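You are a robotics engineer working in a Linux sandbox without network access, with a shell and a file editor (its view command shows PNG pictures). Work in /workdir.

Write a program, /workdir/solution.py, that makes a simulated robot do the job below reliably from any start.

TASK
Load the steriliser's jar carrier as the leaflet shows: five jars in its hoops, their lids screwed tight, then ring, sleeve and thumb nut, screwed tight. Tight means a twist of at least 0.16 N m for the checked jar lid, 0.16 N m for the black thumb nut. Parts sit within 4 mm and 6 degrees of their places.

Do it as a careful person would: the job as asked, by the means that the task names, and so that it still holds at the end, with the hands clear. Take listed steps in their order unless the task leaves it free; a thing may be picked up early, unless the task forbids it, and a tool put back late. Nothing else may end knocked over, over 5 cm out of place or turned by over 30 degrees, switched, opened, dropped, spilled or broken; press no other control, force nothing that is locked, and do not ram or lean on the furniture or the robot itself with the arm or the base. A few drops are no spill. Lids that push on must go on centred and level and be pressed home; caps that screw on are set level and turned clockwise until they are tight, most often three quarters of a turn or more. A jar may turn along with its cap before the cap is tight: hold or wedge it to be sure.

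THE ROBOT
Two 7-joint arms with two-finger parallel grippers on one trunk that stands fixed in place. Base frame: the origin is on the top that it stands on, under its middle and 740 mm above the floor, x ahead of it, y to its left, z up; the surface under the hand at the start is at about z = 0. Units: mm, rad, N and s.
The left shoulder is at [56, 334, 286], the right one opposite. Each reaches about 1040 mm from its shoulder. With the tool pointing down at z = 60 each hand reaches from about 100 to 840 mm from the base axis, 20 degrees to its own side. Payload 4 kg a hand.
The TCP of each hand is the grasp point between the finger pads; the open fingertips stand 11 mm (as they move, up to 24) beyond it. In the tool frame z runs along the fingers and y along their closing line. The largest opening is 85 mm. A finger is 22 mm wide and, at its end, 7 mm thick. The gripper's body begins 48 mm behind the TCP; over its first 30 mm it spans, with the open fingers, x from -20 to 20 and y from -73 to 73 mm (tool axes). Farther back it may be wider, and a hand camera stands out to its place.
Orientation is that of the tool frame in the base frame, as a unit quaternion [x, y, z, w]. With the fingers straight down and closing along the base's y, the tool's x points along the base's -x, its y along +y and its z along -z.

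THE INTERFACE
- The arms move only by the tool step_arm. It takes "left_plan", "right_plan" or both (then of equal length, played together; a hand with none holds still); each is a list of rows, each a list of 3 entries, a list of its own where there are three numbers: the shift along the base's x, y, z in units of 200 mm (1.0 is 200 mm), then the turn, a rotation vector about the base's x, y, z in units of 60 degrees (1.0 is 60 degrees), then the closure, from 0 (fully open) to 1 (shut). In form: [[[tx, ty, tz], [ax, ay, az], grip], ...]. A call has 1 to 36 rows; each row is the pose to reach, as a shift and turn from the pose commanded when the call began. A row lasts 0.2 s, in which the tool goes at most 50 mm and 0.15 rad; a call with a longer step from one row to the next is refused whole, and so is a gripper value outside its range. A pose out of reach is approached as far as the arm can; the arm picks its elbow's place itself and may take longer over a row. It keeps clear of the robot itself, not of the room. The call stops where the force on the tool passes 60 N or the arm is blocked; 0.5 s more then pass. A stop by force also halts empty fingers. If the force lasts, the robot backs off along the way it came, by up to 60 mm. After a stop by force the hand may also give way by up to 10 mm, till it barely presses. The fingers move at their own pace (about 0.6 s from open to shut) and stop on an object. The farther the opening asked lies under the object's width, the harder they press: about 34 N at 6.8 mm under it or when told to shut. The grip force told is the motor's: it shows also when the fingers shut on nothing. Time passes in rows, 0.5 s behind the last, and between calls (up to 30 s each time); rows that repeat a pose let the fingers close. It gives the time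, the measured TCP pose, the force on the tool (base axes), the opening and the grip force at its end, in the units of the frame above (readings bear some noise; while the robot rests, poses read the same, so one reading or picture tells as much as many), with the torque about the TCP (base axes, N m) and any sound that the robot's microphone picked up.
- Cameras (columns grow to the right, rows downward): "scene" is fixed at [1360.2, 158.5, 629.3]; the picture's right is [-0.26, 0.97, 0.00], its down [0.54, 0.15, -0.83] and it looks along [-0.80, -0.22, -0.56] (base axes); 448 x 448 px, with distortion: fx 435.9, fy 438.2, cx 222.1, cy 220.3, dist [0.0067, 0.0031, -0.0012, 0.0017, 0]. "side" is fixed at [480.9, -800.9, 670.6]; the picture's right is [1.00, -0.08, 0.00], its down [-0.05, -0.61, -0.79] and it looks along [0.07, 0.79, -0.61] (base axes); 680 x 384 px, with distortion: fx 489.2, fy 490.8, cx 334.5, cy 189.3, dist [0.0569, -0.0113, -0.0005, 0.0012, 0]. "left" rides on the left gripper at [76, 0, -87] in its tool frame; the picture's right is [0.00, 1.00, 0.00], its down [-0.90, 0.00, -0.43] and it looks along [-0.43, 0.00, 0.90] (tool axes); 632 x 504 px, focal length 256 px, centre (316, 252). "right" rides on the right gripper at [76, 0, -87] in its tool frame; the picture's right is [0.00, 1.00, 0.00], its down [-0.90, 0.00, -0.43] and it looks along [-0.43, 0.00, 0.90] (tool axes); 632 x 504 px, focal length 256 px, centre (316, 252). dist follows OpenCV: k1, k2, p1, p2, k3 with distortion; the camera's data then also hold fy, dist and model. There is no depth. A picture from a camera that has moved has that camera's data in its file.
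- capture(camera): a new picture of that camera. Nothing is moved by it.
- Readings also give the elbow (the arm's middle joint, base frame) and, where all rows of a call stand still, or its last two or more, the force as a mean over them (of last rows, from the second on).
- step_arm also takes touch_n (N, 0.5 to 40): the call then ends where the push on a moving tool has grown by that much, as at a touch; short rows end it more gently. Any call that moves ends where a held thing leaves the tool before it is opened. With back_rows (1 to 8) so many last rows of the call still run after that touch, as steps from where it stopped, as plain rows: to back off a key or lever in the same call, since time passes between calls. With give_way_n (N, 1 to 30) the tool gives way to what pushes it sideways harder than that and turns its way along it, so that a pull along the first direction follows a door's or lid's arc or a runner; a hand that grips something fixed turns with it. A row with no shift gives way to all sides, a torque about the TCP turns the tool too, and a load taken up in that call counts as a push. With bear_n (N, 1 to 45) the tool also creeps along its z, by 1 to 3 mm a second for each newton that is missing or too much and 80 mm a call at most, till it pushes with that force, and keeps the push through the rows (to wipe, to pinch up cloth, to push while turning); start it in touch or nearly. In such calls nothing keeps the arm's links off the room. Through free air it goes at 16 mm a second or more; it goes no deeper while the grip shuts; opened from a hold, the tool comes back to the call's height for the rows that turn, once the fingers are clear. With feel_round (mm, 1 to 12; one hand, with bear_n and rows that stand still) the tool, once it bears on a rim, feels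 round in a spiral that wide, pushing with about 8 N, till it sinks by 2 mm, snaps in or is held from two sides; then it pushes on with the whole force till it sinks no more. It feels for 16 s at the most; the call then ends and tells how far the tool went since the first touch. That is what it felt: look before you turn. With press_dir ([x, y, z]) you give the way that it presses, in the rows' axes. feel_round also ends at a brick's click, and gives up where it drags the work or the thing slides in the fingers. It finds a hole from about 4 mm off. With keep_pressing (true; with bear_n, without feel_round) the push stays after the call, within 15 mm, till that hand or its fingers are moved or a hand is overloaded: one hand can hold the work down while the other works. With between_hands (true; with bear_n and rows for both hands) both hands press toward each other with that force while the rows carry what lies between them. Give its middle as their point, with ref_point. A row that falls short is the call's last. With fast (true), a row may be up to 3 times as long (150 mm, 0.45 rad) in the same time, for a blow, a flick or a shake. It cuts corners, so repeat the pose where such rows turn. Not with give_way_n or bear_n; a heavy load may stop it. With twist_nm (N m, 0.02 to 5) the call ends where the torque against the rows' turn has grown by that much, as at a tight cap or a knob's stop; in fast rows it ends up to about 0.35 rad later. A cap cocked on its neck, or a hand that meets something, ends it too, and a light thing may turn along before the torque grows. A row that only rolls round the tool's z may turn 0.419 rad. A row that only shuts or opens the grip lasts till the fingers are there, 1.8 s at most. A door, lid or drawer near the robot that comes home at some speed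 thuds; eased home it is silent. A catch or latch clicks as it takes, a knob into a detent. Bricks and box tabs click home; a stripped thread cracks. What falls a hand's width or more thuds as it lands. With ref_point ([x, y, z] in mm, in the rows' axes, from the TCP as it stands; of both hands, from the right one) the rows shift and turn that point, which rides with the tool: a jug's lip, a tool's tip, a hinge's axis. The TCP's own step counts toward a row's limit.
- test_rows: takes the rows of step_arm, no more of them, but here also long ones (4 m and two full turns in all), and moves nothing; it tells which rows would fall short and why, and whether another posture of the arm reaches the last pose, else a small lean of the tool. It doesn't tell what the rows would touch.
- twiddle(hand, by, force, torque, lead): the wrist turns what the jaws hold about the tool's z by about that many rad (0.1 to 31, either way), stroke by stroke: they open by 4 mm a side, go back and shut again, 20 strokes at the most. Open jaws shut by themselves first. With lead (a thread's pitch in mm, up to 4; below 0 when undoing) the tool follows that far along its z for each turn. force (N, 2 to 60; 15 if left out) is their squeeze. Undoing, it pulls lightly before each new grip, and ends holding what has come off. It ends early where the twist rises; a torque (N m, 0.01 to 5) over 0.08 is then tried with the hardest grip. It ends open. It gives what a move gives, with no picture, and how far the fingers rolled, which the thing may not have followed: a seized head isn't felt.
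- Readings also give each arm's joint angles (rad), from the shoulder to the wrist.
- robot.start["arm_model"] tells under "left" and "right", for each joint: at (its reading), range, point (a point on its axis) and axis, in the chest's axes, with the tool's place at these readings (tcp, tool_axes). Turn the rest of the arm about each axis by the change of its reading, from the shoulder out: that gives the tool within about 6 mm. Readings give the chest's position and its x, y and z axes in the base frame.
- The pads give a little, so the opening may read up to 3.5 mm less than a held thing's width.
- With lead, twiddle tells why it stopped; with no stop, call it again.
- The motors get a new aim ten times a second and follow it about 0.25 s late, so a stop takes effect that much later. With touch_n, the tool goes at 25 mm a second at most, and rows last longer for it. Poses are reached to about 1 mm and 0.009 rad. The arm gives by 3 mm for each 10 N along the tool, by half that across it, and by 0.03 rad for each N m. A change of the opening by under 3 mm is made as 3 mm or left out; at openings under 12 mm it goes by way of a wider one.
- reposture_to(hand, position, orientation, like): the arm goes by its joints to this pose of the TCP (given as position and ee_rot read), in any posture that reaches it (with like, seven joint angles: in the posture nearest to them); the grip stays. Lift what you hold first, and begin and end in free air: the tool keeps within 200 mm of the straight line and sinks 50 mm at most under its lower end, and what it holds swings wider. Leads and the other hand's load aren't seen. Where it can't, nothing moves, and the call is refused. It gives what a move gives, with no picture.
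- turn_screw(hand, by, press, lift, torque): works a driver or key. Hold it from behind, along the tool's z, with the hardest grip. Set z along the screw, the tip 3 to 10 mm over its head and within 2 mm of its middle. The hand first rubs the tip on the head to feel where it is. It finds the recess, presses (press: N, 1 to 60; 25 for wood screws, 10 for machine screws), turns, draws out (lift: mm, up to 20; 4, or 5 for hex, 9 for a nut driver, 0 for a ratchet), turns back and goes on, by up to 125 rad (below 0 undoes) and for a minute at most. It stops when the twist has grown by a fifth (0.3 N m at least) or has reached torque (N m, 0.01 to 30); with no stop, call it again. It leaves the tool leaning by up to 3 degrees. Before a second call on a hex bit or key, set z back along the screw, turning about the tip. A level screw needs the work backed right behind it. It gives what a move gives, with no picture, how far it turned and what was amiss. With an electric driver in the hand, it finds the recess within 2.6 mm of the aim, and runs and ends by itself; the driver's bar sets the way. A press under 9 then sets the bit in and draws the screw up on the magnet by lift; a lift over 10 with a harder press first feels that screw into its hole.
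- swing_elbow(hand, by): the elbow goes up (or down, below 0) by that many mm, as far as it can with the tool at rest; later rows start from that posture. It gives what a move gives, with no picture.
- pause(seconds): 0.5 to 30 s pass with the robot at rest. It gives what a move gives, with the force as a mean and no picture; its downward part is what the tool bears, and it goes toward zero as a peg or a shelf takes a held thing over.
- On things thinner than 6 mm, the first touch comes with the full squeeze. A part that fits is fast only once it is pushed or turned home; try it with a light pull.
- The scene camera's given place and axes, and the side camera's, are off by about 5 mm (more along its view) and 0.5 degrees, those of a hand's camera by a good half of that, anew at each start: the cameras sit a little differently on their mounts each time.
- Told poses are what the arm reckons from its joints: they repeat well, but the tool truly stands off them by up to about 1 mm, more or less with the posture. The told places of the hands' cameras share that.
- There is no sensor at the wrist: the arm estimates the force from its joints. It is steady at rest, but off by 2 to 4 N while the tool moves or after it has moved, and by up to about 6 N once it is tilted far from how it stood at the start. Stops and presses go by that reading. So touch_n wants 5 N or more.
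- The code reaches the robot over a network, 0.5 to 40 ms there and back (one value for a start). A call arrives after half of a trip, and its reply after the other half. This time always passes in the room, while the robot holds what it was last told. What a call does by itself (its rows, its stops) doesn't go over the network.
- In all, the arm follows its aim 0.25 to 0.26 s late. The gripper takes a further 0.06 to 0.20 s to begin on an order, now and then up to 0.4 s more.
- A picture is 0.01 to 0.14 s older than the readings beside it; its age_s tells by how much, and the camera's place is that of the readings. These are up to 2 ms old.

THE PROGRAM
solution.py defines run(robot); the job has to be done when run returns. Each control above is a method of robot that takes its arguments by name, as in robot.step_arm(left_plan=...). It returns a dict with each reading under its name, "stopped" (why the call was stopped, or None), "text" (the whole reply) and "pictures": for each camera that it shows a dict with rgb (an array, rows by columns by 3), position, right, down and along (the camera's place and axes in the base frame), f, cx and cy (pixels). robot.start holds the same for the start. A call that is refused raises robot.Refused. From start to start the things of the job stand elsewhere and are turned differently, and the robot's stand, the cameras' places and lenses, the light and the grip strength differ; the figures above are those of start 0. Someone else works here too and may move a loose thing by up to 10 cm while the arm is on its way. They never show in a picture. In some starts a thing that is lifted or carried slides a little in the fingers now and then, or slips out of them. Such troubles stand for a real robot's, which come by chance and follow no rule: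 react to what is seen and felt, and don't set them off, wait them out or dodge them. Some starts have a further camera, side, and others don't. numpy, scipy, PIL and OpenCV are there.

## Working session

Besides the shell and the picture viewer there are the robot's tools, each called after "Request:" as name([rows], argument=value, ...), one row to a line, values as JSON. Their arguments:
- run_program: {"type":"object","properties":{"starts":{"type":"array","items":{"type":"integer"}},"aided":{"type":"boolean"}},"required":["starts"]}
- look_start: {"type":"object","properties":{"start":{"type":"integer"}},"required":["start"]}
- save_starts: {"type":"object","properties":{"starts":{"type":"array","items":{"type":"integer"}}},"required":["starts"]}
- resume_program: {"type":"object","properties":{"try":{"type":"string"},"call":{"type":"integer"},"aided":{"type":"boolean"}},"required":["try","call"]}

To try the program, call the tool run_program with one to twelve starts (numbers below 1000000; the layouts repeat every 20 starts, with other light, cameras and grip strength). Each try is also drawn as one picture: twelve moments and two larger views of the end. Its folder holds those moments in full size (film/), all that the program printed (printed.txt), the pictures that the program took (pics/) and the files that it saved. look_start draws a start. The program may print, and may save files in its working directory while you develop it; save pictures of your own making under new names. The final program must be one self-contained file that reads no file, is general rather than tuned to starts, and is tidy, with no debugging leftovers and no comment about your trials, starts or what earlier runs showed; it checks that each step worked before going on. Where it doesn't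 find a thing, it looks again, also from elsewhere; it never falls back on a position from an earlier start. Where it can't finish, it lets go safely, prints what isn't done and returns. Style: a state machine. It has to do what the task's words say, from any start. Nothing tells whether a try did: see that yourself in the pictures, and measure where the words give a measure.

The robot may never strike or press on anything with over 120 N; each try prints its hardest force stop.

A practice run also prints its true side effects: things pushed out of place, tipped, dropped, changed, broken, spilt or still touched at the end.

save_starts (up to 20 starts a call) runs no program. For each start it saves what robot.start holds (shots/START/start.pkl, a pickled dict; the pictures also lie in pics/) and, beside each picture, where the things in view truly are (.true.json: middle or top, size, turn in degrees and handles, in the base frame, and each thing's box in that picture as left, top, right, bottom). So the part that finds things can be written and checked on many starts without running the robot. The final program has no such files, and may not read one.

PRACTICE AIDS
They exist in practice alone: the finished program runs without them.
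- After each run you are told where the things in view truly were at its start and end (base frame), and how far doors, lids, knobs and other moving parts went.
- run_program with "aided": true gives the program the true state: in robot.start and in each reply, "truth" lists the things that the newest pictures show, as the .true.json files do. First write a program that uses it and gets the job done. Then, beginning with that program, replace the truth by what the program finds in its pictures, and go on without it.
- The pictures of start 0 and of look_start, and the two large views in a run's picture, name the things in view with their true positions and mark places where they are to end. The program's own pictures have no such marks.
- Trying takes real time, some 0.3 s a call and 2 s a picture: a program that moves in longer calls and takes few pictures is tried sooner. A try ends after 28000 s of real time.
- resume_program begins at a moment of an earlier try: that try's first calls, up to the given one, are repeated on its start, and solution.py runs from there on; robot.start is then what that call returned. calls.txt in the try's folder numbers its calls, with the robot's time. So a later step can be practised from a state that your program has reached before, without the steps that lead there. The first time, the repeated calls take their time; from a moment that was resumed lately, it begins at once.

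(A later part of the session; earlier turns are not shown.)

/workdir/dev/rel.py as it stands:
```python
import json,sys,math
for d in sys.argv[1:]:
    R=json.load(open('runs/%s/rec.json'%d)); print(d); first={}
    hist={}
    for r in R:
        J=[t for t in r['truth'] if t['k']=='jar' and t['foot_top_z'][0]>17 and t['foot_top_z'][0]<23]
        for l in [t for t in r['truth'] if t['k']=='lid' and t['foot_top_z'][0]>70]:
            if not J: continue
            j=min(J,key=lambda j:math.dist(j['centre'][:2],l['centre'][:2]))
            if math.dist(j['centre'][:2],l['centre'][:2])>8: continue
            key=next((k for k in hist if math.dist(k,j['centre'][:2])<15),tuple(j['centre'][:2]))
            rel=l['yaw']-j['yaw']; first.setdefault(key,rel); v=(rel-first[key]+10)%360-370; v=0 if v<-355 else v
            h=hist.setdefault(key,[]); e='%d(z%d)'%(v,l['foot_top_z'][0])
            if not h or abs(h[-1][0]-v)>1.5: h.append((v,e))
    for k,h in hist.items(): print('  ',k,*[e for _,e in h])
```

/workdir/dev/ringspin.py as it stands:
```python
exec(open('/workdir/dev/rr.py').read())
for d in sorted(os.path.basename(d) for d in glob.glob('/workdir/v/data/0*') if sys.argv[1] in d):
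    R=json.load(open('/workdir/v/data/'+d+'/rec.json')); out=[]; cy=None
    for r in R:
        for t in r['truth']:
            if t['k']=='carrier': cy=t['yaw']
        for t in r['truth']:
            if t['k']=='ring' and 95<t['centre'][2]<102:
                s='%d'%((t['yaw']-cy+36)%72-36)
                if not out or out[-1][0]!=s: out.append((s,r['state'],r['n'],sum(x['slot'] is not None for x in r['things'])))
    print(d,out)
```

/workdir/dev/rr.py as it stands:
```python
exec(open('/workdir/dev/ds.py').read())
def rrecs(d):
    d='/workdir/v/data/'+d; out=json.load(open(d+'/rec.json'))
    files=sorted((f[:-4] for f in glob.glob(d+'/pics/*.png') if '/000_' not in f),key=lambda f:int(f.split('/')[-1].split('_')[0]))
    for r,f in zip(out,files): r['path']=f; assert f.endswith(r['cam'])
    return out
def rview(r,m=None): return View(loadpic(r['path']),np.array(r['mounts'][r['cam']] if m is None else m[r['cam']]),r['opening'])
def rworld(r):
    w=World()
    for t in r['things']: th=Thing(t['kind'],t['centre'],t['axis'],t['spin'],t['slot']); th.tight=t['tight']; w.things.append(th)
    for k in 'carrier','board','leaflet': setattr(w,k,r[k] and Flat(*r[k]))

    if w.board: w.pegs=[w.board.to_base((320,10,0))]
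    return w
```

```bash
cd /workdir; cp -r src v/src_032; sed -i '/DBG\[:\]=best,value,unmoved/d; /^DBG=\[\]$/d' src/d_find.py; sed -n 415,430p src/d_find.py; cat dev/log.py | head -120; dev/mk.sh; (timeout 550 python3 dev/mock.py 20 30 2>&1 | tail -12)
```

```text
    tries = np.array(tries + [(x, 0, z, turn) for x in (-3, -1.5, 0, 1.5, 3) for z in (-3, -1.5, 0, 1.5, 3)
                              for turn in (-12, -9, -6, -3, 3, 6, 9, 12)])
    starts = peaks(tries[:, [0, 2, 3]], score(tries, MEDIUM), 4, 3)
    best, value = max((climb(score, (x, 0, z, turn), (1, 0.4, 1, 1.5), 8, 48) for x, z, turn in starts),
                      key=lambda result: result[1])
    unmoved = float(score(np.zeros((1, 4)))[0])
    if value < unmoved + 0.08:
        return held, unmoved
    turn = rot(best[3] * pivot)
    return held.moved(turn, held.centre - turn @ held.centre + best[:3]), value


# ---------------------------------------------------------------- keeping the picture of the table up to date

def uppermost(world):
    return world.of("ring", True) or [world.in_slot("lid", jar.slot) or jar for jar in world.of("jar", True)]

import time as _time, os as _os, json as _json, pickle as _pickle, traceback as _tb
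np.set_printoptions(precision=2,suppress=True,linewidth=250)
_T0=_time.time(); _TRUTH=[]; _REC=[]; _JOB=[]
KN={'small rillettes jar':'jar','checked jar lid':'lid','clamping ring':'ring','wooden sleeve':'sleeve','black thumb nut':'nut','jar carrier':'carrier','leaflet':'leaflet','jar board':'board'}
def LOG(*a):
    with open('log.txt','a') as f: print('%5.0f'%(_time.time()-_T0),*a,file=f)
def _f(v): return '['+' '.join('%.1f'%x for x in v)+']'
def _th(t): return dict(kind=t.kind,centre=t.centre.tolist(),axis=t.axis.tolist(),spin=t.spin,slot=t.slot,tight=t.tight,screwed=t.screwed)
def _state():
    j=_JOB[0]; w=j.world; fl=lambda f:None if f is None else (*f.centre[:2].tolist(),f.yaw)
    return dict(things=[_th(t) for t in w.things],carrier=fl(w.carrier),board=fl(w.board),leaflet=fl(w.leaflet),mounts={h.side:h.mount.tolist() for h in j.rig.hands},hand=j.hand.side,
        load=None if j.hand.load not in w.things else w.things.index(j.hand.load),carried=None if j.hand.load is None else _th(j.hand.carried),held=None if j.hand.load is None else _th(j.hand.held),pose=j.hand.pose[0].tolist(),state=getattr(j,'_now',''))
_call=Rig.call
def _logged(self,name,**kw):
    try: r=_call(self,name,**kw)
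    except Trouble as e:
        LOG('   REFUSED',name,e); raise
    n=getattr(self.robot,'_n',0)
    h=kw.get('hand') or ('left' if 'left_plan' in kw else 'right' if 'right_plan' in kw else _JOB[0].hand.side if name=='pause' else None)
    if h:
        R=Rotation.from_quat(r[h+'_ee_rot']).as_matrix(); H=self.hands[h=='right']
        ex=[l.split('; the commanded')[0][:120] for l in r['text'].split('\n') if not l.startswith(('left_','right_','time','chest')) and 'allow' not in l]
        lr=H.link_room(H.joints[None],H.other.joints)[0]
        LOG('   #%d'%n,name[:4],h[0],'t%.0f'%r['time'],_f(r[h+'_position']),'yaw %.0f tilt %.1f'%(np.degrees(bearing(-R[:,0])),np.degrees(angle_between(R[:,2],-UP))),'Fz',r[h+'_wrist_force'][2],'Tz',r[h+'_torque'][2],'w',r[h+'_gripper_width'],r[h+'_gripper_force'],
            ' '.join('%s=%s'%(k,v) for k,v in kw.items() if k not in ('hand','position','like','orientation','left_plan','right_plan')),'LINKROOM %.0f'%lr if lr<3 and getattr(_JOB[0],'_now','') not in('hold_jar','tighten_lid') else '','DQ %.2f'%np.abs(H.joints-kw['like']).max() if 'like' in kw and np.abs(H.joints-kw['like']).max()>.12 else '',
            'TW %.2f %.2f'%(H.twist_about(_JOB[0].thing.centre),H.other.twist_about(_JOB[0].thing.centre)) if getattr(_JOB[0],'_now','')=='tighten_lid' else '','Fxy %s'%_f(r[h+'_wrist_force'][:2]) if norm(r[h+'_wrist_force'][:2])>7 else '',*ex)
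    else:
        _TRUTH[:]=[dict(t,k=KN[t['name']]) for t in r.get('truth',[]) if t['name'] in KN]; H=self.hands[kw['camera']=='right']
        _REC.append(dict(_state(),n=n,cam=kw['camera'],truth=list(_TRUTH),opening=H.opening,R=H.pose[1].tolist())); _json.dump(_REC,open('rec.json','w'),default=float)
        LOG('   #%d'%n,'capture',len(_REC)-1)
    return r
Rig.call=_logged
def _err(t,kind=None):
    c=[o for o in _TRUTH if o['k']==(kind or t.kind)]
    if not c: return ''
    o=min(c,key=lambda o:norm(vec(*o['centre'])-t.centre)); e=t.centre-vec(*o['centre'][:2],np.mean(o['foot_top_z']))
    return 'err%s tilt%d'%(_f(e),o['tilt'])+(' spin%.1f'%((np.degrees(t.spin)-o['yaw']-90+36)%72-36) if kind or t.kind=='ring' else '')
def _wrap(name,show):
    f=globals()[name]
    def g(*a,**k):
        r=f(*a,**k)
        try: s=show(r,*a)
        except Exception as e: s='logerr %r'%e
        if s: LOG(' ',name,s)
        return r
    globals()[name]=g
_wrap('search_parts',lambda r,w,kind,*a:' | '.join('%s v%.2f %s'%(t,t.value,_err(t) if len(a)>3 else '') for t in r) or 'no '+kind)
def _mh(r,t,*a):
    p,R=_JOB[0].hand.pose; c=r[0].moved(R,p); return '%s v%.2f d%s %s'%(c,r[1],_f(r[0].centre-t.centre),_err(c))
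_wrap('measure_held',_mh)
_wrap('measure_fitted',lambda r,w,t,*a:'%s%s z%.1f v%.2f d%s %s'%(t.kind,t.slot,r[0].foot[2],r[1],_f(r[0].centre-t.centre),_err(r[0])))
_wrap('match_holes',lambda r,v,g,reach,*a:reach==6 and 's%.1f d%s %.1f %s'%(r[1],_f((r[0].centre-g.centre)[:2]),np.degrees(r[0].yaw-g.yaw),_err(Thing('nut',at_height(r[0].centre,91.5),UP,r[0].yaw),'carrier')))
def _state_wrap(name):
    f=getattr(Job,name)
    def g(self):
        self._now=name; x=''
        if name=='fetch': t=self.transfer; x='%s %s -> %s slot %s lean %.0f'%(t.hand.side,t.thing,t.goal,t.goal.slot,np.degrees(angle_between(t.pose[1][:,2],-t.thing.axis)))
        if name=='tighten_lid': c=self.clamp; x='holder %s rise %.0f lean %.0f sweep %.0f'%(c.holder.side,np.degrees(c.rise),np.degrees(angle_between(c.axes[1][:,2],-UP)),np.degrees(c.sweep))
        LOG('STATE',name,x)
        if name=='choose': _pickle.dump(_state(),open('state_%d.pkl'%getattr(self.rig.robot,'_n',0),'wb'))
        try: return f(self)
        except Exception as e: LOG('TROUBLE',name,e,'' if isinstance(e,Trouble) else 'CRASH '+_tb.format_exc()); raise
    g.__name__=name; setattr(Job,name,g)
for _n in 'survey inspect choose fetch carry set_down insert screw_lid back_off hold_jar shift_carrier tighten_lid turn_ring screw_nut recover leave'.split(): _state_wrap(_n)
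_isd=Job.is_down
def _is_down(self,thing,opening,allowed):
    r=_isd(self,thing,opening,allowed); LOG('  is_down',thing.kind,r); return r
Job.is_down=_is_down
def run(robot):
    j=Job(robot); _JOB.append(j)
    if 'RESUME' in globals(): RESUME(j)
    try: j.run()
    except Exception: LOG('CRASH',_tb.format_exc()); print('CRASH',_tb.format_exc()[-200:])
    finally: LOG('END troubles',j.troubles)
2428 solution.py
0 sim 921 cpu 34 tr 18  
10 sim 943 cpu 31 tr 19  
```

Request:
run_program(starts=[112,113,114,115,116,117,118,119,120,121,128,130], aided=true)

```text
start 112: the program ran to its end; ended at 1277 s after 691 calls; force stops 0; side effects: none; picture: runs/033_start112/film.png
truly, at the start (base frame, mm): jar carrier middle [485.0, -130.0, 92.0], turned 90.0 degrees; small rillettes jar middle [580.0, -457.0, 45.0], turned 60.0 degrees; small rillettes jar middle [650.0, -345.0, 45.0], turned 90.0 degrees; small rillettes jar middle [678.0, -254.0, 45.0], turned 85.0 degrees; small rillettes jar middle [478.0, -415.0, 45.0], turned -53.0 degrees; small rillettes jar middle [528.0, -314.0, 45.0], turned 91.0 degrees; clamping ring middle [450.0, 139.0, 23.0], turned 84.0 degrees; wooden sleeve middle [609.0, 236.0, 20.0], turned 75.0 degrees; checked jar lid middle [672.0, -170.0, 17.0], turned -66.0 degrees; checked jar lid middle [697.0, -75.0, 15.0], turned 7.0 degrees; checked jar lid middle [655.0, 0.0, 17.0], turned 90.0 degrees; checked jar lid middle [622.0, 94.0, 17.0], turned 77.0 degrees; checked jar lid middle [612.0, 301.0, 5.0], turned -134.0 degrees; black thumb nut middle [682.0, 197.0, 21.0], turned -17.0 degrees; jar board middle [520.0, -130.0, 13.0], turned 90.0 degrees; leaflet middle [208.0, -2.0, 133.0], turned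 96.0 degrees
truly, at the end (base frame, mm): jar carrier middle [485.0, -130.0, 92.0], turned 90.0 degrees; small rillettes jar middle [539.0, -170.0, 53.0], turned -85.0 degrees; small rillettes jar middle [466.0, -192.0, 53.0], turned 83.0 degrees; small rillettes jar middle [465.0, -66.0, 53.0], turned -62.0 degrees; small rillettes jar middle [540.0, -90.0, 53.0], turned 131.0 degrees; small rillettes jar middle [420.0, -129.0, 53.0], turned 24.0 degrees; clamping ring middle [486.0, -128.0, 99.0], turned 91.0 degrees; wooden sleeve middle [485.0, -129.0, 130.0], turned 90.0 degrees; checked jar lid middle [420.0, -129.0, 83.0], turned 56.0 degrees; checked jar lid middle [539.0, -170.0, 83.0], turned -159.0 degrees; checked jar lid middle [466.0, -192.0, 83.0], turned 137.0 degrees; checked jar lid middle [465.0, -66.0, 83.0], turned -166.0 degrees; checked jar lid middle [540.0, -90.0, 83.0], turned -106.0 degrees; black thumb nut middle [485.0, -130.0, 160.0], turned -29.0 degrees
inspect: the carrier is no longer where it was
The carrier is loaded.

start 113: the program ran to its end; ended at 1184 s after 625 calls; force stops 0; side effects: none; picture: runs/033_start113/film.png
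truly, at the start (base frame, mm): jar carrier middle [485.0, -30.0, 92.0], turned 90.0 degrees; small rillettes jar middle [614.0, -341.0, 45.0], turned 112.0 degrees; small rillettes jar middle [649.0, -230.0, 45.0], turned -90.0 degrees; small rillettes jar middle [566.0, -198.0, 45.0], turned -126.0 degrees; small rillettes jar middle [513.0, -299.0, 45.0], turned -41.0 degrees; small rillettes jar middle [468.0, -202.0, 45.0], turned -148.0 degrees; clamping ring middle [520.0, 176.0, 23.0], turned 90.0 degrees; wooden sleeve middle [548.0, 306.0, 32.0], turned -169.0 degrees; checked jar lid middle [698.0, -143.0, 15.0], turned 155.0 degrees; checked jar lid middle [679.0, 23.0, 17.0], turned -133.0 degrees; checked jar lid middle [655.0, 100.0, 17.0], turned 90.0 degrees; checked jar lid middle [655.0, 185.0, 17.0], turned 90.0 degrees; checked jar lid middle [678.0, 265.0, 17.0], turned 87.0 degrees; black thumb nut middle [450.0, 298.0, 21.0], turned -174.0 degrees; jar board middle [520.0, -30.0, 13.0], turned 90.0 degrees; leaflet middle [190.0, 10.0, 133.0], turned 93.0 degrees
truly, at the end (base frame, mm): jar carrier middle [485.0, -30.0, 92.0], turned 90.0 degrees; small rillettes jar middle [540.0, -70.0, 53.0], turned 43.0 degrees; small rillettes jar middle [466.0, -94.0, 53.0], turned -115.0 degrees; small rillettes jar middle [466.0, 33.0, 53.0], turned 120.0 degrees; small rillettes jar middle [539.0, 8.0, 53.0], turned 159.0 degrees; small rillettes jar middle [421.0, -30.0, 53.0], turned 146.0 degrees; clamping ring middle [486.0, -30.0, 99.0], turned 90.0 degrees; wooden sleeve middle [486.0, -30.0, 130.0], turned -156.0 degrees; checked jar lid middle [421.0, -30.0, 83.0], turned -78.0 degrees; checked jar lid middle [539.0, 8.0, 83.0],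 turned -89.0 degrees; checked jar lid middle [466.0, 33.0, 83.0], turned 136.0 degrees; checked jar lid middle [466.0, -94.0, 83.0], turned 76.0 degrees; checked jar lid middle [540.0, -70.0, 83.0], turned -152.0 degrees; black thumb nut middle [485.0, -30.0, 160.0], turned -172.0 degrees
The carrier is loaded.

start 114: the program ran to its end; ended at 1288 s after 684 calls; force stops 0; side effects: none; picture: runs/033_start114/film.png
truly, at the start (base frame, mm): jar carrier middle [463.0, -10.0, 92.0], turned 45.0 degrees; small rillettes jar middle [290.0, -154.0, 45.0], turned -124.0 degrees; small rillettes jar middle [316.0, -313.0, 45.0], turned 142.0 degrees; small rillettes jar middle [354.0, -384.0, 45.0], turned -47.0 degrees; small rillettes jar middle [267.0, -258.0, 45.0], turned -125.0 degrees; small rillettes jar middle [356.0, -107.0, 45.0], turned 45.0 degrees; clamping ring middle [633.0, 110.0, 23.0], turned 45.0 degrees; wooden sleeve middle [771.0, 194.0, 20.0], turned 40.0 degrees; checked jar lid middle [555.0, -159.0, 17.0], turned 45.0 degrees; checked jar lid middle [615.0, -99.0, 17.0], turned 45.0 degrees; checked jar lid middle [692.0, -65.0, 17.0], turned 126.0 degrees; checked jar lid middle [735.0, 22.0, 17.0], turned 45.0 degrees; checked jar lid middle [695.0, 321.0, 5.0], turned -134.0 degrees; black thumb nut middle [842.0, 188.0, 9.0], turned -166.0 degrees; leaflet middle [259.0, 225.0, 133.0], turned 53.0 degrees; jar board middle [488.0, -35.0, 13.0], turned 45.0 degrees
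truly, at the end (base frame, mm): jar carrier middle [463.0, -10.0, 92.0], turned 45.0 degrees; small rillettes jar middle [492.0, 49.0, 53.0], turned 162.0 degrees; small rillettes jar middle [474.0, -74.0, 53.0], turned 25.0 degrees; small rillettes jar middle [404.0, -39.0, 53.0], turned 170.0 degrees; small rillettes jar middle [530.0, -20.0, 53.0], turned 103.0 degrees; small rillettes jar middle [415.0, 37.0, 53.0], turned -52.0 degrees; clamping ring middle [464.0, -9.0, 99.0], turned 44.0 degrees; wooden sleeve middle [464.0, -10.0, 130.0], turned 53.0 degrees; checked jar lid middle [404.0, -39.0, 83.0], turned 60.0 degrees; checked jar lid middle [474.0, -74.0, 83.0], turned 6.0 degrees; checked jar lid middle [415.0, 37.0, 83.0], turned -172.0 degrees; checked jar lid middle [530.0, -20.0, 83.0], turned -167.0 degrees; checked jar lid middle [492.0, 49.0, 83.0], turned -31.0 degrees; black thumb nut middle [463.0, -10.0, 160.0], turned -164.0 degrees; cheese mill presser middle [194.0, 725.0, 352.0], slid to -0.0 (shut 0.0, open 38.0); cheese mill lid middle [179.0, 740.0, 383.0], turned to -0.0 degrees (shut 0.0, open 100.0)
truly, parts that move: cheese mill presser slides from 0 (shut) to 38 (open) mm: -0 at the start, -0 to -0 on the way, -0 at the end; cheese mill lid turns from 0 (shut) to 100 (open) degrees: -0 at the start, -0 to -0 on the way, -0 at the end
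hold_jar: reposture_to was refused: it found no way there; nothing moved
The carrier is loaded.

start 115: the program ran to its end; ended at 1203 s after 621 calls; force stops 0; side effects: none; picture: runs/033_start115/film.png
truly, at the start (base frame, mm): jar carrier middle [487.0, -123.0, 92.0], turned 90.0 degrees; small rillettes jar middle [590.0, -361.0, 45.0], turned 91.0 degrees; small rillettes jar middle [677.0, -294.0, 45.0], turned -117.0 degrees; small rillettes jar middle [552.0, -287.0, 45.0], turned -173.0 degrees; small rillettes jar middle [461.0, -337.0, 45.0], turned -103.0 degrees; small rillettes jar middle [489.0, -424.0, 45.0], turned 16.0 degrees; clamping ring middle [521.0, 83.0, 23.0], turned 90.0 degrees; wooden sleeve middle [693.0, 254.0, 20.0], turned -131.0 degrees; checked jar lid middle [695.0, -149.0, 17.0], turned 78.0 degrees; checked jar lid middle [695.0, -44.0, 16.0], turned 135.0 degrees; checked jar lid middle [396.0, 91.0, 17.0], turned 18.0 degrees; checked jar lid middle [660.0, 77.0, 17.0], turned 94.0 degrees; checked jar lid middle [461.0, 281.0, 5.0], turned -173.0 degrees; black thumb nut middle [614.0, 202.0, 21.0], turned -167.0 degrees; jar board middle [522.0, -123.0, 13.0], turned 90.0 degrees; leaflet middle [221.0, -43.0, 133.0], turned 89.0 degrees
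truly, at the end (base frame, mm): jar carrier middle [487.0, -123.0, 92.0], turned 90.0 degrees; small rillettes jar middle [541.0, -85.0, 53.0], turned 56.0 degrees; small rillettes jar middle [468.0, -186.0, 53.0], turned 87.0 degrees; small rillettes jar middle [422.0, -125.0, 53.0], turned 26.0 degrees; small rillettes jar middle [468.0, -60.0, 53.0], turned -173.0 degrees; small rillettes jar middle [542.0, -163.0, 53.0], turned -52.0 degrees; clamping ring middle [487.0, -123.0, 99.0], turned 91.0 degrees; wooden sleeve middle [487.0, -123.0, 130.0], turned -135.0 degrees; checked jar lid middle [468.0, -186.0, 83.0], turned 93.0 degrees; checked jar lid middle [542.0, -163.0, 83.0], turned -28.0 degrees; checked jar lid middle [468.0, -60.0, 83.0], turned -12.0 degrees; checked jar lid middle [422.0, -125.0, 83.0], turned -87.0 degrees; checked jar lid middle [541.0, -85.0, 83.0], turned -79.0 degrees; black thumb nut middle [487.0, -123.0, 160.0], turned -162.0 degrees
The carrier is loaded.

start 116: the program ran to its end; ended at 1252 s after 683 calls; force stops 0; side effects: none; picture: runs/033_start116/film.png
truly, at the start (base frame, mm): jar carrier middle [463.0, -10.0, 92.0], turned 45.0 degrees; small rillettes jar middle [258.0, -370.0, 27.0], turned -41.0 degrees; small rillettes jar middle [469.0, -290.0, 45.0], turned -46.0 degrees; small rillettes jar middle [318.0, -108.0, 45.0], turned -95.0 degrees; small rillettes jar middle [297.0, -212.0, 45.0], turned -152.0 degrees; small rillettes jar middle [395.0, -159.0, 45.0], turned 35.0 degrees; clamping ring middle [598.0, 223.0, 23.0], turned 141.0 degrees; wooden sleeve middle [798.0, 179.0, 20.0], turned 109.0 degrees; checked jar lid middle [555.0, -159.0, 17.0], turned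 45.0 degrees; checked jar lid middle [583.0, -92.0, 17.0], turned 135.0 degrees; checked jar lid middle [691.0, 108.0, 17.0], turned 34.0 degrees; checked jar lid middle [735.0, 22.0, 17.0], turned 45.0 degrees; checked jar lid middle [756.0, 303.0, 5.0], turned -94.0 degrees; black thumb nut middle [823.0, 84.0, 21.0], turned 73.0 degrees; leaflet middle [293.0, 232.0, 133.0], turned 45.0 degrees; jar board middle [488.0, -35.0, 13.0], turned 45.0 degrees
truly, at the end (base frame, mm): jar carrier middle [464.0, -10.0, 92.0], turned 45.0 degrees; small rillettes jar middle [475.0, -75.0, 53.0], turned 28.0 degrees; small rillettes jar middle [530.0, -20.0, 53.0], turned -70.0 degrees; small rillettes jar middle [493.0, 48.0, 53.0], turned -132.0 degrees; small rillettes jar middle [405.0, -40.0, 53.0], turned 67.0 degrees; small rillettes jar middle [418.0, 37.0, 53.0], turned -17.0 degrees; clamping ring middle [463.0, -10.0, 99.0], turned 117.0 degrees; wooden sleeve middle [463.0, -11.0, 130.0], turned 112.0 degrees; checked jar lid middle [475.0, -75.0, 83.0], turned 123.0 degrees; checked jar lid middle [405.0, -40.0, 83.0], turned 138.0 degrees; checked jar lid middle [493.0, 48.0, 83.0], turned 95.0 degrees; checked jar lid middle [530.0, -20.0, 83.0], turned 61.0 degrees; checked jar lid middle [418.0, 37.0, 83.0], turned -76.0 degrees; black thumb nut middle [464.0, -10.0, 160.0], turned 75.0 degrees; cheese mill presser middle [194.0, 725.0, 352.0], slid to -0.0 (shut 0.0, open 38.0); cheese mill lid middle [179.0, 740.0, 383.0], turned to -0.0 degrees (shut 0.0, open 100.0)
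truly, parts that move: cheese mill presser slides from 0 (shut) to 38 (open) mm: -0 at the start, -0 to -0 on the way, -0 at the end; cheese mill lid turns from 0 (shut) to 100 (open) degrees: -0 at the start, -0 to -0 on the way, -0 at the end
The carrier is loaded.

start 117: the program ran to its end; ended at 1312 s after 680 calls; force stops 0; side effects: none; picture: runs/033_start117/film.png
truly, at the start (base frame, mm): jar carrier middle [522.0, 23.0, 92.0], turned -137.0 degrees; small rillettes jar middle [310.0, -120.0, 45.0], turned -105.0 degrees; small rillettes jar middle [457.0, -298.0, 45.0], turned 53.0 degrees; small rillettes jar middle [523.0, -184.0, 45.0], turned 45.0 degrees; small rillettes jar middle [304.0, -350.0, 27.0], turned 136.0 degrees; small rillettes jar middle [397.0, -177.0, 45.0], turned -147.0 degrees; clamping ring middle [669.0, 146.0, 23.0], turned 45.0 degrees; wooden sleeve middle [800.0, 253.0, 20.0], turned -41.0 degrees; checked jar lid middle [590.0, -124.0, 17.0], turned 45.0 degrees; checked jar lid middle [656.0, -76.0, 17.0], turned 126.0 degrees; checked jar lid middle [716.0, -20.0, 17.0], turned 75.0 degrees; checked jar lid middle [771.0, 57.0, 17.0], turned 45.0 degrees; checked jar lid middle [871.0, 223.0, 5.0], turned 154.0 degrees; black thumb nut middle [739.0, 306.0, 9.0], turned 167.0 degrees; leaflet middle [253.0, 207.0, 133.0], turned 58.0 degrees; jar board middle [523.0, 0.0, 13.0], turned 45.0 degrees
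truly, at the end (base frame, mm): jar carrier middle [522.0, 23.0, 92.0], turned -137.0 degrees; small rillettes jar middle [489.0, -36.0, 53.0], turned -161.0 degrees; small rillettes jar middle [580.0, 52.0, 53.0], turned -107.0 degrees; small rillettes jar middle [456.0, 35.0, 53.0], turned -26.0 degrees; small rillettes jar middle [567.0, -23.0, 53.0], turned 150.0 degrees; small rillettes jar middle [512.0, 90.0, 53.0], turned 79.0 degrees; clamping ring middle [523.0, 23.0, 99.0], turned 8.0 degrees; wooden sleeve middle [522.0, 24.0, 130.0], turned -52.0 degrees; checked jar lid middle [489.0, -36.0, 83.0], turned 150.0 degrees; checked jar lid middle [456.0, 35.0, 83.0], turned -165.0 degrees; checked jar lid middle [567.0, -23.0, 83.0], turned 178.0 degrees; checked jar lid middle [512.0, 90.0, 83.0], turned 102.0 degrees; checked jar lid middle [580.0, 52.0, 83.0], turned -115.0 degrees; black thumb nut middle [522.0, 23.0, 160.0], turned 167.0 degrees; cheese mill middle [214.0, 759.0, 245.0], turned -135.0 degrees; cheese dish middle [152.0, 697.0, 140.0], turned -135.0 degrees
The carrier is loaded.

start 118: the program ran to its end; ended at 1386 s after 730 calls; force stops 0; side effects: none; picture: runs/033_start118/film.png
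truly, at the start (base frame, mm): jar carrier middle [428.0, 25.0, 92.0], turned 45.0 degrees; small rillettes jar middle [244.0, -362.0, 27.0], turned 140.0 degrees; small rillettes jar middle [304.0, -78.0, 45.0], turned -38.0 degrees; small rillettes jar middle [279.0, -201.0, 45.0], turned 100.0 degrees; small rillettes jar middle [172.0, -291.0, 27.0], turned -45.0 degrees; small rillettes jar middle [444.0, -215.0, 45.0], turned 1.0 degrees; clamping ring middle [619.0, 173.0, 23.0], turned -33.0 degrees; wooden sleeve middle [718.0, 251.0, 20.0], turned -55.0 degrees; checked jar lid middle [520.0, -124.0, 17.0], turned 45.0 degrees; checked jar lid middle [580.0, -63.0, 17.0], turned 45.0 degrees; checked jar lid middle [640.0, -3.0, 17.0], turned 45.0 degrees; checked jar lid middle [728.0, 37.0, 17.0], turned -27.0 degrees; checked jar lid middle [760.0, 117.0, 17.0], turned 45.0 degrees; black thumb nut middle [800.0, 166.0, 9.0], turned 132.0 degrees; leaflet middle [212.0, 181.0, 133.0], turned 42.0 degrees; jar board middle [453.0, 0.0, 13.0], turned 45.0 degrees
truly, at the end (base frame, mm): jar carrier middle [428.0, 25.0, 92.0], turned 45.0 degrees; small rillettes jar middle [494.0, 16.0, 53.0], turned 175.0 degrees; small rillettes jar middle [381.0, 72.0, 53.0], turned -123.0 degrees; small rillettes jar middle [457.0, 84.0, 53.0], turned -2.0 degrees; small rillettes jar middle [440.0, -40.0, 53.0], turned 29.0 degrees; small rillettes jar middle [370.0, -6.0, 53.0], turned -156.0 degrees; clamping ring middle [429.0, 25.0, 99.0], turned -27.0 degrees; wooden sleeve middle [428.0, 25.0, 130.0], turned -55.0 degrees; checked jar lid middle [370.0, -6.0, 83.0], turned -178.0 degrees; checked jar lid middle [440.0, -40.0, 83.0], turned 134.0 degrees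; checked jar lid middle [381.0, 72.0, 83.0], turned 179.0 degrees; checked jar lid middle [457.0, 84.0, 83.0], turned -15.0 degrees; checked jar lid middle [494.0, 16.0, 83.0], turned 135.0 degrees; black thumb nut middle [428.0, 25.0, 160.0], turned 135.0 degrees; cheese mill middle [143.0, 759.0, 245.0], turned -135.0 degrees; cheese dish middle [81.0, 697.0, 140.0], turned -135.0 degrees
The carrier is loaded.

start 119: the program ran to its end; ended at 1401 s after 727 calls; force stops 0; side effects: none; picture: runs/033_start119/film.png
truly, at the start (base frame, mm): jar carrier middle [463.0, -10.0, 92.0], turned 45.0 degrees; small rillettes jar middle [299.0, -326.0, 45.0], turned 14.0 degrees; small rillettes jar middle [442.0, -298.0, 45.0], turned -69.0 degrees; small rillettes jar middle [488.0, -219.0, 45.0], turned 45.0 degrees; small rillettes jar middle [296.0, -202.0, 45.0], turned 39.0 degrees; small rillettes jar middle [330.0, -88.0, 45.0], turned -122.0 degrees; clamping ring middle [564.0, 186.0, 23.0], turned 123.0 degrees; wooden sleeve middle [805.0, 211.0, 20.0], turned -27.0 degrees; checked jar lid middle [555.0, -159.0, 17.0], turned 45.0 degrees; checked jar lid middle [615.0, -99.0, 17.0], turned 45.0 degrees; checked jar lid middle [700.0, -74.0, 15.0], turned -12.0 degrees; checked jar lid middle [670.0, 26.0, 17.0], turned -166.0 degrees; checked jar lid middle [854.0, 88.0, 12.0], turned -162.0 degrees; black thumb nut middle [745.0, 248.0, 9.0], turned 113.0 degrees; leaflet middle [250.0, 206.0, 133.0], turned 35.0 degrees; jar board middle [488.0, -35.0, 13.0], turned 45.0 degrees
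truly, at the end (base frame, mm): jar carrier middle [505.0, 2.0, 92.0], turned 45.0 degrees; small rillettes jar middle [570.0, -10.0, 53.0], turned -100.0 degrees; small rillettes jar middle [515.0, -63.0, 53.0], turned 179.0 degrees; small rillettes jar middle [445.0, -28.0, 53.0], turned -37.0 degrees; small rillettes jar middle [534.0, 60.0, 53.0], turned 45.0 degrees; small rillettes jar middle [458.0, 47.0, 53.0], turned 137.0 degrees; clamping ring middle [504.0, 3.0, 99.0], turned 116.0 degrees; wooden sleeve middle [504.0, 1.0, 130.0], turned -57.0 degrees; checked jar lid middle [515.0, -63.0, 83.0], turned 121.0 degrees; checked jar lid middle [445.0, -28.0, 83.0], turned -41.0 degrees; checked jar lid middle [570.0, -10.0, 83.0], turned -162.0 degrees; checked jar lid middle [458.0, 47.0, 83.0], turned -167.0 degrees; checked jar lid middle [534.0, 60.0, 83.0], turned -102.0 degrees; black thumb nut middle [505.0, 2.0, 160.0], turned 98.0 degrees; cheese mill presser middle [194.0, 725.0, 352.0], slid to -0.0 (shut 0.0, open 38.0); cheese mill lid middle [179.0, 740.0, 383.0], turned to -0.0 degrees (shut 0.0, open 100.0)
truly, parts that move: cheese mill presser slides from 0 (shut) to 38 (open) mm: -0 at the start, -0 to -0 on the way, -0 at the end; cheese mill lid turns from 0 (shut) to 100 (open) degrees: -0 at the start, -0 to -0 on the way, -0 at the end
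survey: the carrier is no longer where it was
insert: the lid has shifted in the fingers
The carrier is loaded.

start 120: the program ran to its end; ended at 1457 s after 762 calls; force stops 0; side effects: none; picture: runs/033_start120/film.png
truly, at the start (base frame, mm): jar carrier middle [463.0, -11.0, 92.0], turned 45.0 degrees; small rillettes jar middle [308.0, -127.0, 45.0], turned 91.0 degrees; small rillettes jar middle [258.0, -248.0, 45.0], turned -28.0 degrees; small rillettes jar middle [488.0, -219.0, 45.0], turned 45.0 degrees; small rillettes jar middle [329.0, -309.0, 45.0], turned -168.0 degrees; small rillettes jar middle [357.0, -207.0, 45.0], turned 15.0 degrees; clamping ring middle [567.0, 196.0, 23.0], turned 42.0 degrees; wooden sleeve middle [865.0, 90.0, 20.0], turned 64.0 degrees; checked jar lid middle [555.0, -159.0, 17.0], turned 45.0 degrees; checked jar lid middle [631.0, -111.0, 17.0], turned -144.0 degrees; checked jar lid middle [685.0, 77.0, 17.0], turned -48.0 degrees; checked jar lid middle [761.0, -11.0, 15.0], turned -89.0 degrees; checked jar lid middle [787.0, 316.0, 5.0], turned -33.0 degrees; black thumb nut middle [705.0, 252.0, 11.0], turned -80.0 degrees; leaflet middle [275.0, 186.0, 133.0], turned 42.0 degrees; jar board middle [488.0, -35.0, 13.0], turned 45.0 degrees
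truly, at the end (base frame, mm): jar carrier middle [464.0, -11.0, 92.0], turned 45.0 degrees; small rillettes jar middle [418.0, 37.0, 53.0], turned -16.0 degrees; small rillettes jar middle [476.0, -77.0, 53.0], turned -31.0 degrees; small rillettes jar middle [495.0, 48.0, 53.0], turned -100.0 degrees; small rillettes jar middle [531.0, -21.0, 53.0], turned 142.0 degrees; small rillettes jar middle [405.0, -41.0, 53.0], turned -51.0 degrees; clamping ring middle [466.0, -10.0, 99.0], turned 46.0 degrees; wooden sleeve middle [465.0, -11.0, 130.0], turned 67.0 degrees; checked jar lid middle [405.0, -41.0, 83.0], turned 42.0 degrees; checked jar lid middle [476.0, -77.0, 83.0], turned -28.0 degrees; checked jar lid middle [418.0, 37.0, 83.0], turned 100.0 degrees; checked jar lid middle [495.0, 48.0, 83.0], turned 31.0 degrees; checked jar lid middle [531.0, -21.0, 83.0], turned -63.0 degrees; black thumb nut middle [464.0, -11.0, 160.0], turned -123.0 degrees; cheese mill presser middle [194.0, 725.0, 352.0], slid to -0.0 (shut 0.0, open 38.0); cheese mill lid middle [179.0, 740.0, 383.0], turned to -0.0 degrees (shut 0.0, open 100.0)
truly, parts that move: cheese mill presser slides from 0 (shut) to 38 (open) mm: -0 at the start, -0 to -0 on the way, -0 at the end; cheese mill lid turns from 0 (shut) to 100 (open) degrees: -0 at the start, -0 to -0 on the way, -0 at the end
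fetch: the jar is no longer where it was
insert: the nut has shifted in the fingers
The carrier is loaded.

start 121: the program ran to its end; ended at 1338 s after 719 calls; force stops 0; side effects: none; picture: runs/033_start121/film.png
truly, at the start (base frame, mm): jar carrier middle [534.0, 60.0, 92.0], turned 45.0 degrees; small rillettes jar middle [383.0, -266.0, 45.0], turned 58.0 degrees; small rillettes jar middle [639.0, -74.0, 45.0], turned 135.0 degrees; small rillettes jar middle [583.0, -131.0, 45.0], turned -54.0 degrees; small rillettes jar middle [335.0, -170.0, 45.0], turned 143.0 degrees; small rillettes jar middle [467.0, -120.0, 45.0], turned 45.0 degrees; clamping ring middle [704.0, 181.0, 23.0], turned 45.0 degrees; wooden sleeve middle [923.0, 128.0, 9.0], turned -119.0 degrees; checked jar lid middle [366.0, -83.0, 17.0], turned -168.0 degrees; checked jar lid middle [686.0, -28.0, 17.0], turned 45.0 degrees; checked jar lid middle [762.0, 24.0, 17.0], turned 141.0 degrees; checked jar lid middle [856.0, 80.0, 14.0], turned 140.0 degrees; checked jar lid middle [752.0, 425.0, 5.0], turned -11.0 degrees; black thumb nut middle [857.0, 294.0, 9.0], turned -96.0 degrees; leaflet middle [308.0, 216.0, 133.0], turned 50.0 degrees; jar board middle [559.0, 36.0, 13.0], turned 45.0 degrees
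truly, at the end (base frame, mm): jar carrier middle [535.0, 60.0, 92.0], turned 45.0 degrees; small rillettes jar middle [601.0, 50.0, 53.0], turned -12.0 degrees; small rillettes jar middle [490.0, 108.0, 53.0], turned -128.0 degrees; small rillettes jar middle [566.0, 119.0, 53.0], turned -147.0 degrees; small rillettes jar middle [547.0, -5.0, 53.0], turned -14.0 degrees; small rillettes jar middle [477.0, 30.0, 53.0], turned -12.0 degrees; clamping ring middle [536.0, 61.0, 99.0], turned 44.0 degrees; wooden sleeve middle [535.0, 60.0, 130.0], turned 100.0 degrees; checked jar lid middle [547.0, -5.0, 83.0], turned -136.0 degrees; checked jar lid middle [477.0, 30.0, 83.0], turned -136.0 degrees; checked jar lid middle [490.0, 108.0, 83.0], turned -97.0 degrees; checked jar lid middle [601.0, 50.0, 83.0], turned 140.0 degrees; checked jar lid middle [566.0, 119.0, 83.0], turned 55.0 degrees; black thumb nut middle [535.0, 60.0, 160.0], turned -78.0 degrees; cheese mill lid middle [250.0, 811.0, 383.0], turned to -0.0 degrees (shut 0.0, open 100.0); cheese mill crank middle [249.0, 804.0, 280.0], turned to -0.0 degrees (shut 0.0, open 360.0)
truly, parts that move: cheese mill presser slides from 0 (shut) to 38 (open) mm: -0 at the start, -0 to -0 on the way, -0 at the end; cheese mill lid turns from 0 (shut) to 100 (open) degrees: -0 at the start, -0 to -0 on the way, -0 at the end; cheese mill crank turns from 0 (shut) to 360 (open) degrees: -0 at the start, -0 to -0 on the way, -0 at the end
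The carrier is loaded.

start 128: the program ran to its end; ended at 1325 s after 692 calls; force stops 0; side effects: none; picture: runs/033_start128/film.png
truly, at the start (base frame, mm): jar carrier middle [463.0, -10.0, 92.0], turned 45.0 degrees; small rillettes jar middle [245.0, -208.0, 45.0], turned 86.0 degrees; small rillettes jar middle [287.0, -395.0, 27.0], turned -49.0 degrees; small rillettes jar middle [526.0, -233.0, 45.0], turned -131.0 degrees; small rillettes jar middle [270.0, -303.0, 45.0], turned -120.0 degrees; small rillettes jar middle [397.0, -229.0, 45.0], turned -108.0 degrees; clamping ring middle [633.0, 110.0, 23.0], turned 45.0 degrees; wooden sleeve middle [764.0, 256.0, 20.0], turned 96.0 degrees; checked jar lid middle [319.0, -112.0, 17.0], turned -50.0 degrees; checked jar lid middle [615.0, -99.0, 17.0], turned 45.0 degrees; checked jar lid middle [698.0, -50.0, 17.0], turned 36.0 degrees; checked jar lid middle [792.0, 58.0, 17.0], turned -144.0 degrees; checked jar lid middle [821.0, 143.0, 13.0], turned 65.0 degrees; black thumb nut middle [686.0, 245.0, 21.0], turned -14.0 degrees; leaflet middle [323.0, 213.0, 133.0], turned 45.0 degrees; jar board middle [488.0, -35.0, 13.0], turned 45.0 degrees
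truly, at the end (base frame, mm): jar carrier middle [463.0, -11.0, 92.0], turned 45.0 degrees; small rillettes jar middle [404.0, -42.0, 53.0], turned 65.0 degrees; small rillettes jar middle [475.0, -76.0, 53.0], turned 29.0 degrees; small rillettes jar middle [493.0, 48.0, 53.0], turned -137.0 degrees; small rillettes jar middle [530.0, -21.0, 53.0], turned 140.0 degrees; small rillettes jar middle [415.0, 36.0, 53.0], turned -147.0 degrees; clamping ring middle [463.0, -10.0, 99.0], turned 45.0 degrees; wooden sleeve middle [463.0, -10.0, 130.0], turned 82.0 degrees; checked jar lid middle [475.0, -76.0, 83.0], turned -24.0 degrees; checked jar lid middle [404.0, -42.0, 83.0], turned 34.0 degrees; checked jar lid middle [415.0, 36.0, 83.0], turned 159.0 degrees; checked jar lid middle [530.0, -21.0, 83.0], turned -10.0 degrees; checked jar lid middle [493.0, 48.0, 83.0], turned -25.0 degrees; black thumb nut middle [463.0, -11.0, 160.0], turned -45.0 degrees; cheese mill middle [178.0, 723.0, 245.0], turned -135.0 degrees; nutcracker lever middle [324.0, 829.0, 286.0], turned to 0.0 degrees (shut 0.0, open 77.0)
truly, parts that move: nutcracker lever turns from 0 (shut) to 77 (open) degrees: 0 at the start, 0 to 0 on the way, 0 at the end
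carry: the left hand did not get where it was sent (stopped in row 5 (left hand): the held thing left the tool; the commanded pose is now the measured one)
The carrier is loaded.

start 130: the program ran to its end; ended at 1326 s after 704 calls; force stops 0; side effects: none; picture: runs/033_start130/film.png
truly, at the start (base frame, mm): jar carrier middle [463.0, -10.0, 92.0], turned 45.0 degrees; small rillettes jar middle [394.0, -362.0, 45.0], turned 107.0 degrees; small rillettes jar middle [359.0, -269.0, 45.0], turned 112.0 degrees; small rillettes jar middle [214.0, -329.0, 27.0], turned -44.0 degrees; small rillettes jar middle [294.0, -138.0, 45.0], turned -79.0 degrees; small rillettes jar middle [514.0, -225.0, 45.0], turned 141.0 degrees; clamping ring middle [611.0, 148.0, 23.0], turned -48.0 degrees; wooden sleeve middle [753.0, 236.0, 9.0], turned -46.0 degrees; checked jar lid middle [555.0, -159.0, 17.0], turned 45.0 degrees; checked jar lid middle [615.0, -99.0, 17.0], turned 45.0 degrees; checked jar lid middle [712.0, -62.0, 15.0], turned -47.0 degrees; checked jar lid middle [762.0, 28.0, 17.0], turned 178.0 degrees; checked jar lid middle [839.0, 246.0, 5.0], turned 90.0 degrees; black thumb nut middle [675.0, 261.0, 21.0], turned 63.0 degrees; leaflet middle [286.0, 215.0, 133.0], turned 46.0 degrees; jar board middle [488.0, -35.0, 13.0], turned 45.0 degrees
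truly, at the end (base frame, mm): jar carrier middle [463.0, -11.0, 92.0], turned 45.0 degrees; small rillettes jar middle [528.0, -22.0, 53.0], turned -36.0 degrees; small rillettes jar middle [405.0, -42.0, 53.0], turned 54.0 degrees; small rillettes jar middle [473.0, -76.0, 53.0], turned -8.0 degrees; small rillettes jar middle [418.0, 36.0, 53.0], turned 169.0 degrees; small rillettes jar middle [495.0, 47.0, 53.0], turned -3.0 degrees; clamping ring middle [464.0, -12.0, 99.0], turned -26.0 degrees; wooden sleeve middle [463.0, -12.0, 130.0], turned 36.0 degrees; checked jar lid middle [405.0, -42.0, 83.0], turned 58.0 degrees; checked jar lid middle [473.0, -76.0, 83.0], turned 109.0 degrees; checked jar lid middle [528.0, -22.0, 83.0], turned 68.0 degrees; checked jar lid middle [495.0, 47.0, 83.0], turned -47.0 degrees; checked jar lid middle [418.0, 36.0, 83.0], turned -148.0 degrees; black thumb nut middle [463.0, -11.0, 160.0], turned 36.0 degrees; cheese mill middle [178.0, 723.0, 245.0], turned -135.0 degrees; nutcracker lever middle [324.0, 829.0, 286.0], turned to 0.0 degrees (shut 0.0, open 77.0)
truly, parts that move: nutcracker lever turns from 0 (shut) to 77 (open) degrees: 0 at the start, 0 to 0 on the way, 0 at the end
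The carrier is loaded.
```

```bash
cd /workdir; cp -rl runs/033_* v/data/ 2>/dev/null; cp -r src v/src_033; python3 dev/rel.py $(cd runs; ls -d 033_*) 2>&1 | tail -30; python3 dev/ringspin.py 033 2>&1 | tail -20; grep -h -c "TROUBLE" runs/033_*/log.txt | tr '\n' ' '; grep -H "bear_n" runs/033_*/log.txt | cut -c1-220 | head -30
```

```text
033_start119
   (446.0, -28.0) 0(z99) -225(z98) -59(z78) -81(z78)
   (458.0, 48.0) 0(z97) -191(z78) -215(z78)
   (515.0, -64.0) 0(z99) -193(z78) -217(z78)
   (570.0, -9.0) 0(z97) -174(z78) -213(z78)
   (535.0, 60.0) 0(z98) -191(z78) -215(z78)
033_start120
   (406.0, -41.0) 0(z99) -196(z78) -219(z78)
   (475.0, -75.0) 0(z98) -16(z80) -196(z78) -221(z78)
   (418.0, 36.0) 0(z98) -197(z78) -211(z78)
   (495.0, 48.0) 0(z98) -195(z78) -217(z78)
   (530.0, -20.0) 0(z98) -191(z78) -215(z78)
033_start121
   (476.0, 30.0) 0(z99) -192(z78) -214(z78)
   (546.0, -5.0) 0(z99) -193(z78) -216(z78)
   (565.0, 119.0) 0(z99) -195(z78) -215(z78)
   (489.0, 106.0) 0(z99) -190(z78) -215(z78)
   (600.0, 51.0) 0(z99) -193(z78) -216(z78)
033_start128
   (405.0, -41.0) 0(z99) -195(z78) -216(z78)
   (473.0, -76.0) 0(z99) -192(z78) -216(z78)
   (416.0, 36.0) 0(z99) -190(z78) -215(z78)
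   (529.0, -22.0) 0(z97) -191(z78) -215(z78)
   (493.0, 48.0) 0(z99) -190(z78) -214(z78)
033_start130
   (405.0, -41.0) 0(z97) -191(z78) -214(z78)
   (473.0, -75.0) 0(z98) -194(z78) -216(z78)
   (529.0, -22.0) 0(z99) -193(z78) -216(z78)
   (495.0, 48.0) 0(z98) -191(z78) -215(z78)
   (417.0, 36.0) 0(z99) -192(z78) -216(z78)
033_start112 [('1', 'inspect', 600, 11)]
033_start113 [('1', 'inspect', 562, 11), ('0', 'inspect', 605, 13)]
033_start114 [('-1', 'inspect', 610, 11)]
033_start115 [('-1', 'inspect', 570, 11), ('1', 'inspect', 618, 13)]
033_start116 [('0', 'inspect', 594, 11)]
033_start117 [('1', 'inspect', 618, 11)]
033_start118 [('0', 'inspect', 667, 11)]
033_start119 [('-1', 'inspect', 665, 11)]
033_start120 [('1', 'inspect', 645, 11)]
033_start121 [('-1', 'inspect', 619, 11)]
033_start128 [('0', 'inspect', 642, 11)]
033_start130 [('1', 'inspect', 626, 11)]
1 0 1 0 0 0 0 2 2 0 1 0 runs/033_start112/log.txt:  528    #197 step r t329 [465.4 -192.7 101.8] yaw 105 tilt 0.4 Fz 6.8 Tz -0.13 w 52.5 23.4 bear_n=8    
runs/033_start112/log.txt:  688    #262 step l t412 [464.9 -67.1 102.9] yaw -60 tilt 0.2 Fz 7.0 Tz -0.14 w 51.9 23.0 bear_n=8    
runs/033_start112/log.txt: 1846    #664 step l t1059 [484.4 -129.2 197.2] yaw -75 tilt 0.1 Fz 6.9 Tz -0.12 w 31.3 17.5 bear_n=8    
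runs/033_start113/log.txt: 1029    #349 step r t556 [420.6 -29.4 103.0] yaw -150 tilt 0.1 Fz 2.9 Tz 0.15 w 52.0 21.7 bear_n=8    
runs/033_start113/log.txt: 1760    #600 step l t967 [485.4 -30.7 186.4] yaw -105 tilt 0.1 Fz 8.9 Tz -0.02 w 31.7 17.8 bear_n=8    
runs/033_start114/log.txt:  462    #176 step r t312 [403.4 -38.6 102.1] yaw 60 tilt 0.1 Fz 8.5 Tz -0.15 w 52.4 33.3 bear_n=8    
runs/033_start116/log.txt:  501    #176 step r t311 [405.3 -38.7 102.9] yaw -120 tilt 0.2 Fz 9.1 Tz 0.19 w 51.1 26.4 bear_n=8    
runs/033_start116/log.txt:  659    #234 step r t381 [474.5 -74.5 102.5] yaw 135 tilt 0.3 Fz 7.9 Tz 0.21 w 51.1 27.3 bear_n=8    
runs/033_start116/log.txt: 1764    #623 step l t980 [463.9 -10.5 177.0] yaw 45 tilt 0.2 Fz 2.1 Tz -0.04 w 18.4 28.7 bear_n=8    
runs/033_start116/log.txt: 1832    #658 step l t1024 [463.4 -10.8 187.3] yaw 45 tilt 0.4 Fz 7.2 Tz -0.01 w 31.9 28.4 bear_n=8    
runs/033_start117/log.txt:  627    #221 step r t384 [457.0 35.9 102.1] yaw 180 tilt 0.6 Fz 7.8 Tz 0.07 w 52.0 19.8 bear_n=8    
runs/033_start118/log.txt:  588    #219 step r t389 [370.0 -4.8 102.5] yaw 60 tilt 0.3 Fz 7.5 Tz 0.01 w 52.4 42.8 bear_n=8    
runs/033_start119/log.txt: 1093    #388 step r t698 [570.4 -9.2 102.4] yaw -0 tilt 0.1 Fz 7.2 Tz -0.14 w 52.5 30.0 bear_n=8    
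runs/033_start120/log.txt:  564    #197 step r t381 [407.2 -40.1 105.4] yaw 60 tilt 0.3 Fz 8.1 Tz 0.17 w 51.9 15.9 bear_n=8    
runs/033_start120/log.txt:  600    #200 step r t391 [404.0 -41.0 99.9] yaw 60 tilt 0.6 Fz 0.1 Tz 0.12 w 51.6 16.1 bear_n=8 feel_round=4     the right tool went since the first touch: [-3.2, -0.9, -5.2] stopped in row 3 (
runs/033_start120/log.txt:  755    #259 step r t462 [475.7 -74.1 105.3] yaw 135 tilt 0.3 Fz 8.1 Tz 0.1 w 51.9 21.3 bear_n=8    
runs/033_start120/log.txt:  824    #262 step r t480 [474.5 -76.1 99.6] yaw 136 tilt 1.1 Fz 7.7 Tz 0.14 w 51.6 15.3 bear_n=8 feel_round=4     the right tool went since the first touch: [-1.4, -1.3, -4.0]
runs/033_start121/log.txt:  457    #152 step r t281 [477.6 30.7 103.0] yaw -120 tilt 0.3 Fz 2.8 Tz 0.05 w 51.1 35.7 bear_n=8    
runs/033_start121/log.txt:  618    #209 step r t354 [547.2 -5.4 107.2] yaw 120 tilt 0.1 Fz 7.9 Tz 0.03 w 52.0 37.1 bear_n=8    
runs/033_start121/log.txt:  685    #212 step r t373 [546.6 -11.7 103.8] yaw 121 tilt 0.8 Fz 5.5 Tz -0.08 w 51.6 35.8 bear_n=8 feel_round=4    Fxy [2.7 9.7] the right tool went since the first touch: [-0.5, -6.5, -3.1]
runs/033_start121/log.txt: 1035    #342 step r t558 [490.1 105.7 102.6] yaw 165 tilt 0.3 Fz 8.0 Tz -0.05 w 52.0 37.3 bear_n=8    
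runs/033_start121/log.txt: 2008    #693 step l t1117 [535.6 59.3 192.5] yaw 165 tilt 0.2 Fz -1.7 Tz 0.14 w 31.9 37.1 bear_n=8    
runs/033_start130/log.txt:  497    #178 step r t317 [406.2 -41.0 102.6] yaw -120 tilt 0.1 Fz 8.4 Tz 0.17 w 52.4 27.8 bear_n=8    
runs/033_start130/log.txt: 1883    #656 step l t1079 [462.1 -12.6 189.3] yaw -135 tilt 0.2 Fz -0.1 Tz 0.17 w 19.6 27.7 bear_n=8    
runs/033_start130/log.txt: 1932    #679 step l t1109 [462.8 -11.3 186.5] yaw -120 tilt 0.0 Fz -0.7 Tz 0.05 w 32.0 27.5 bear_n=8    
```

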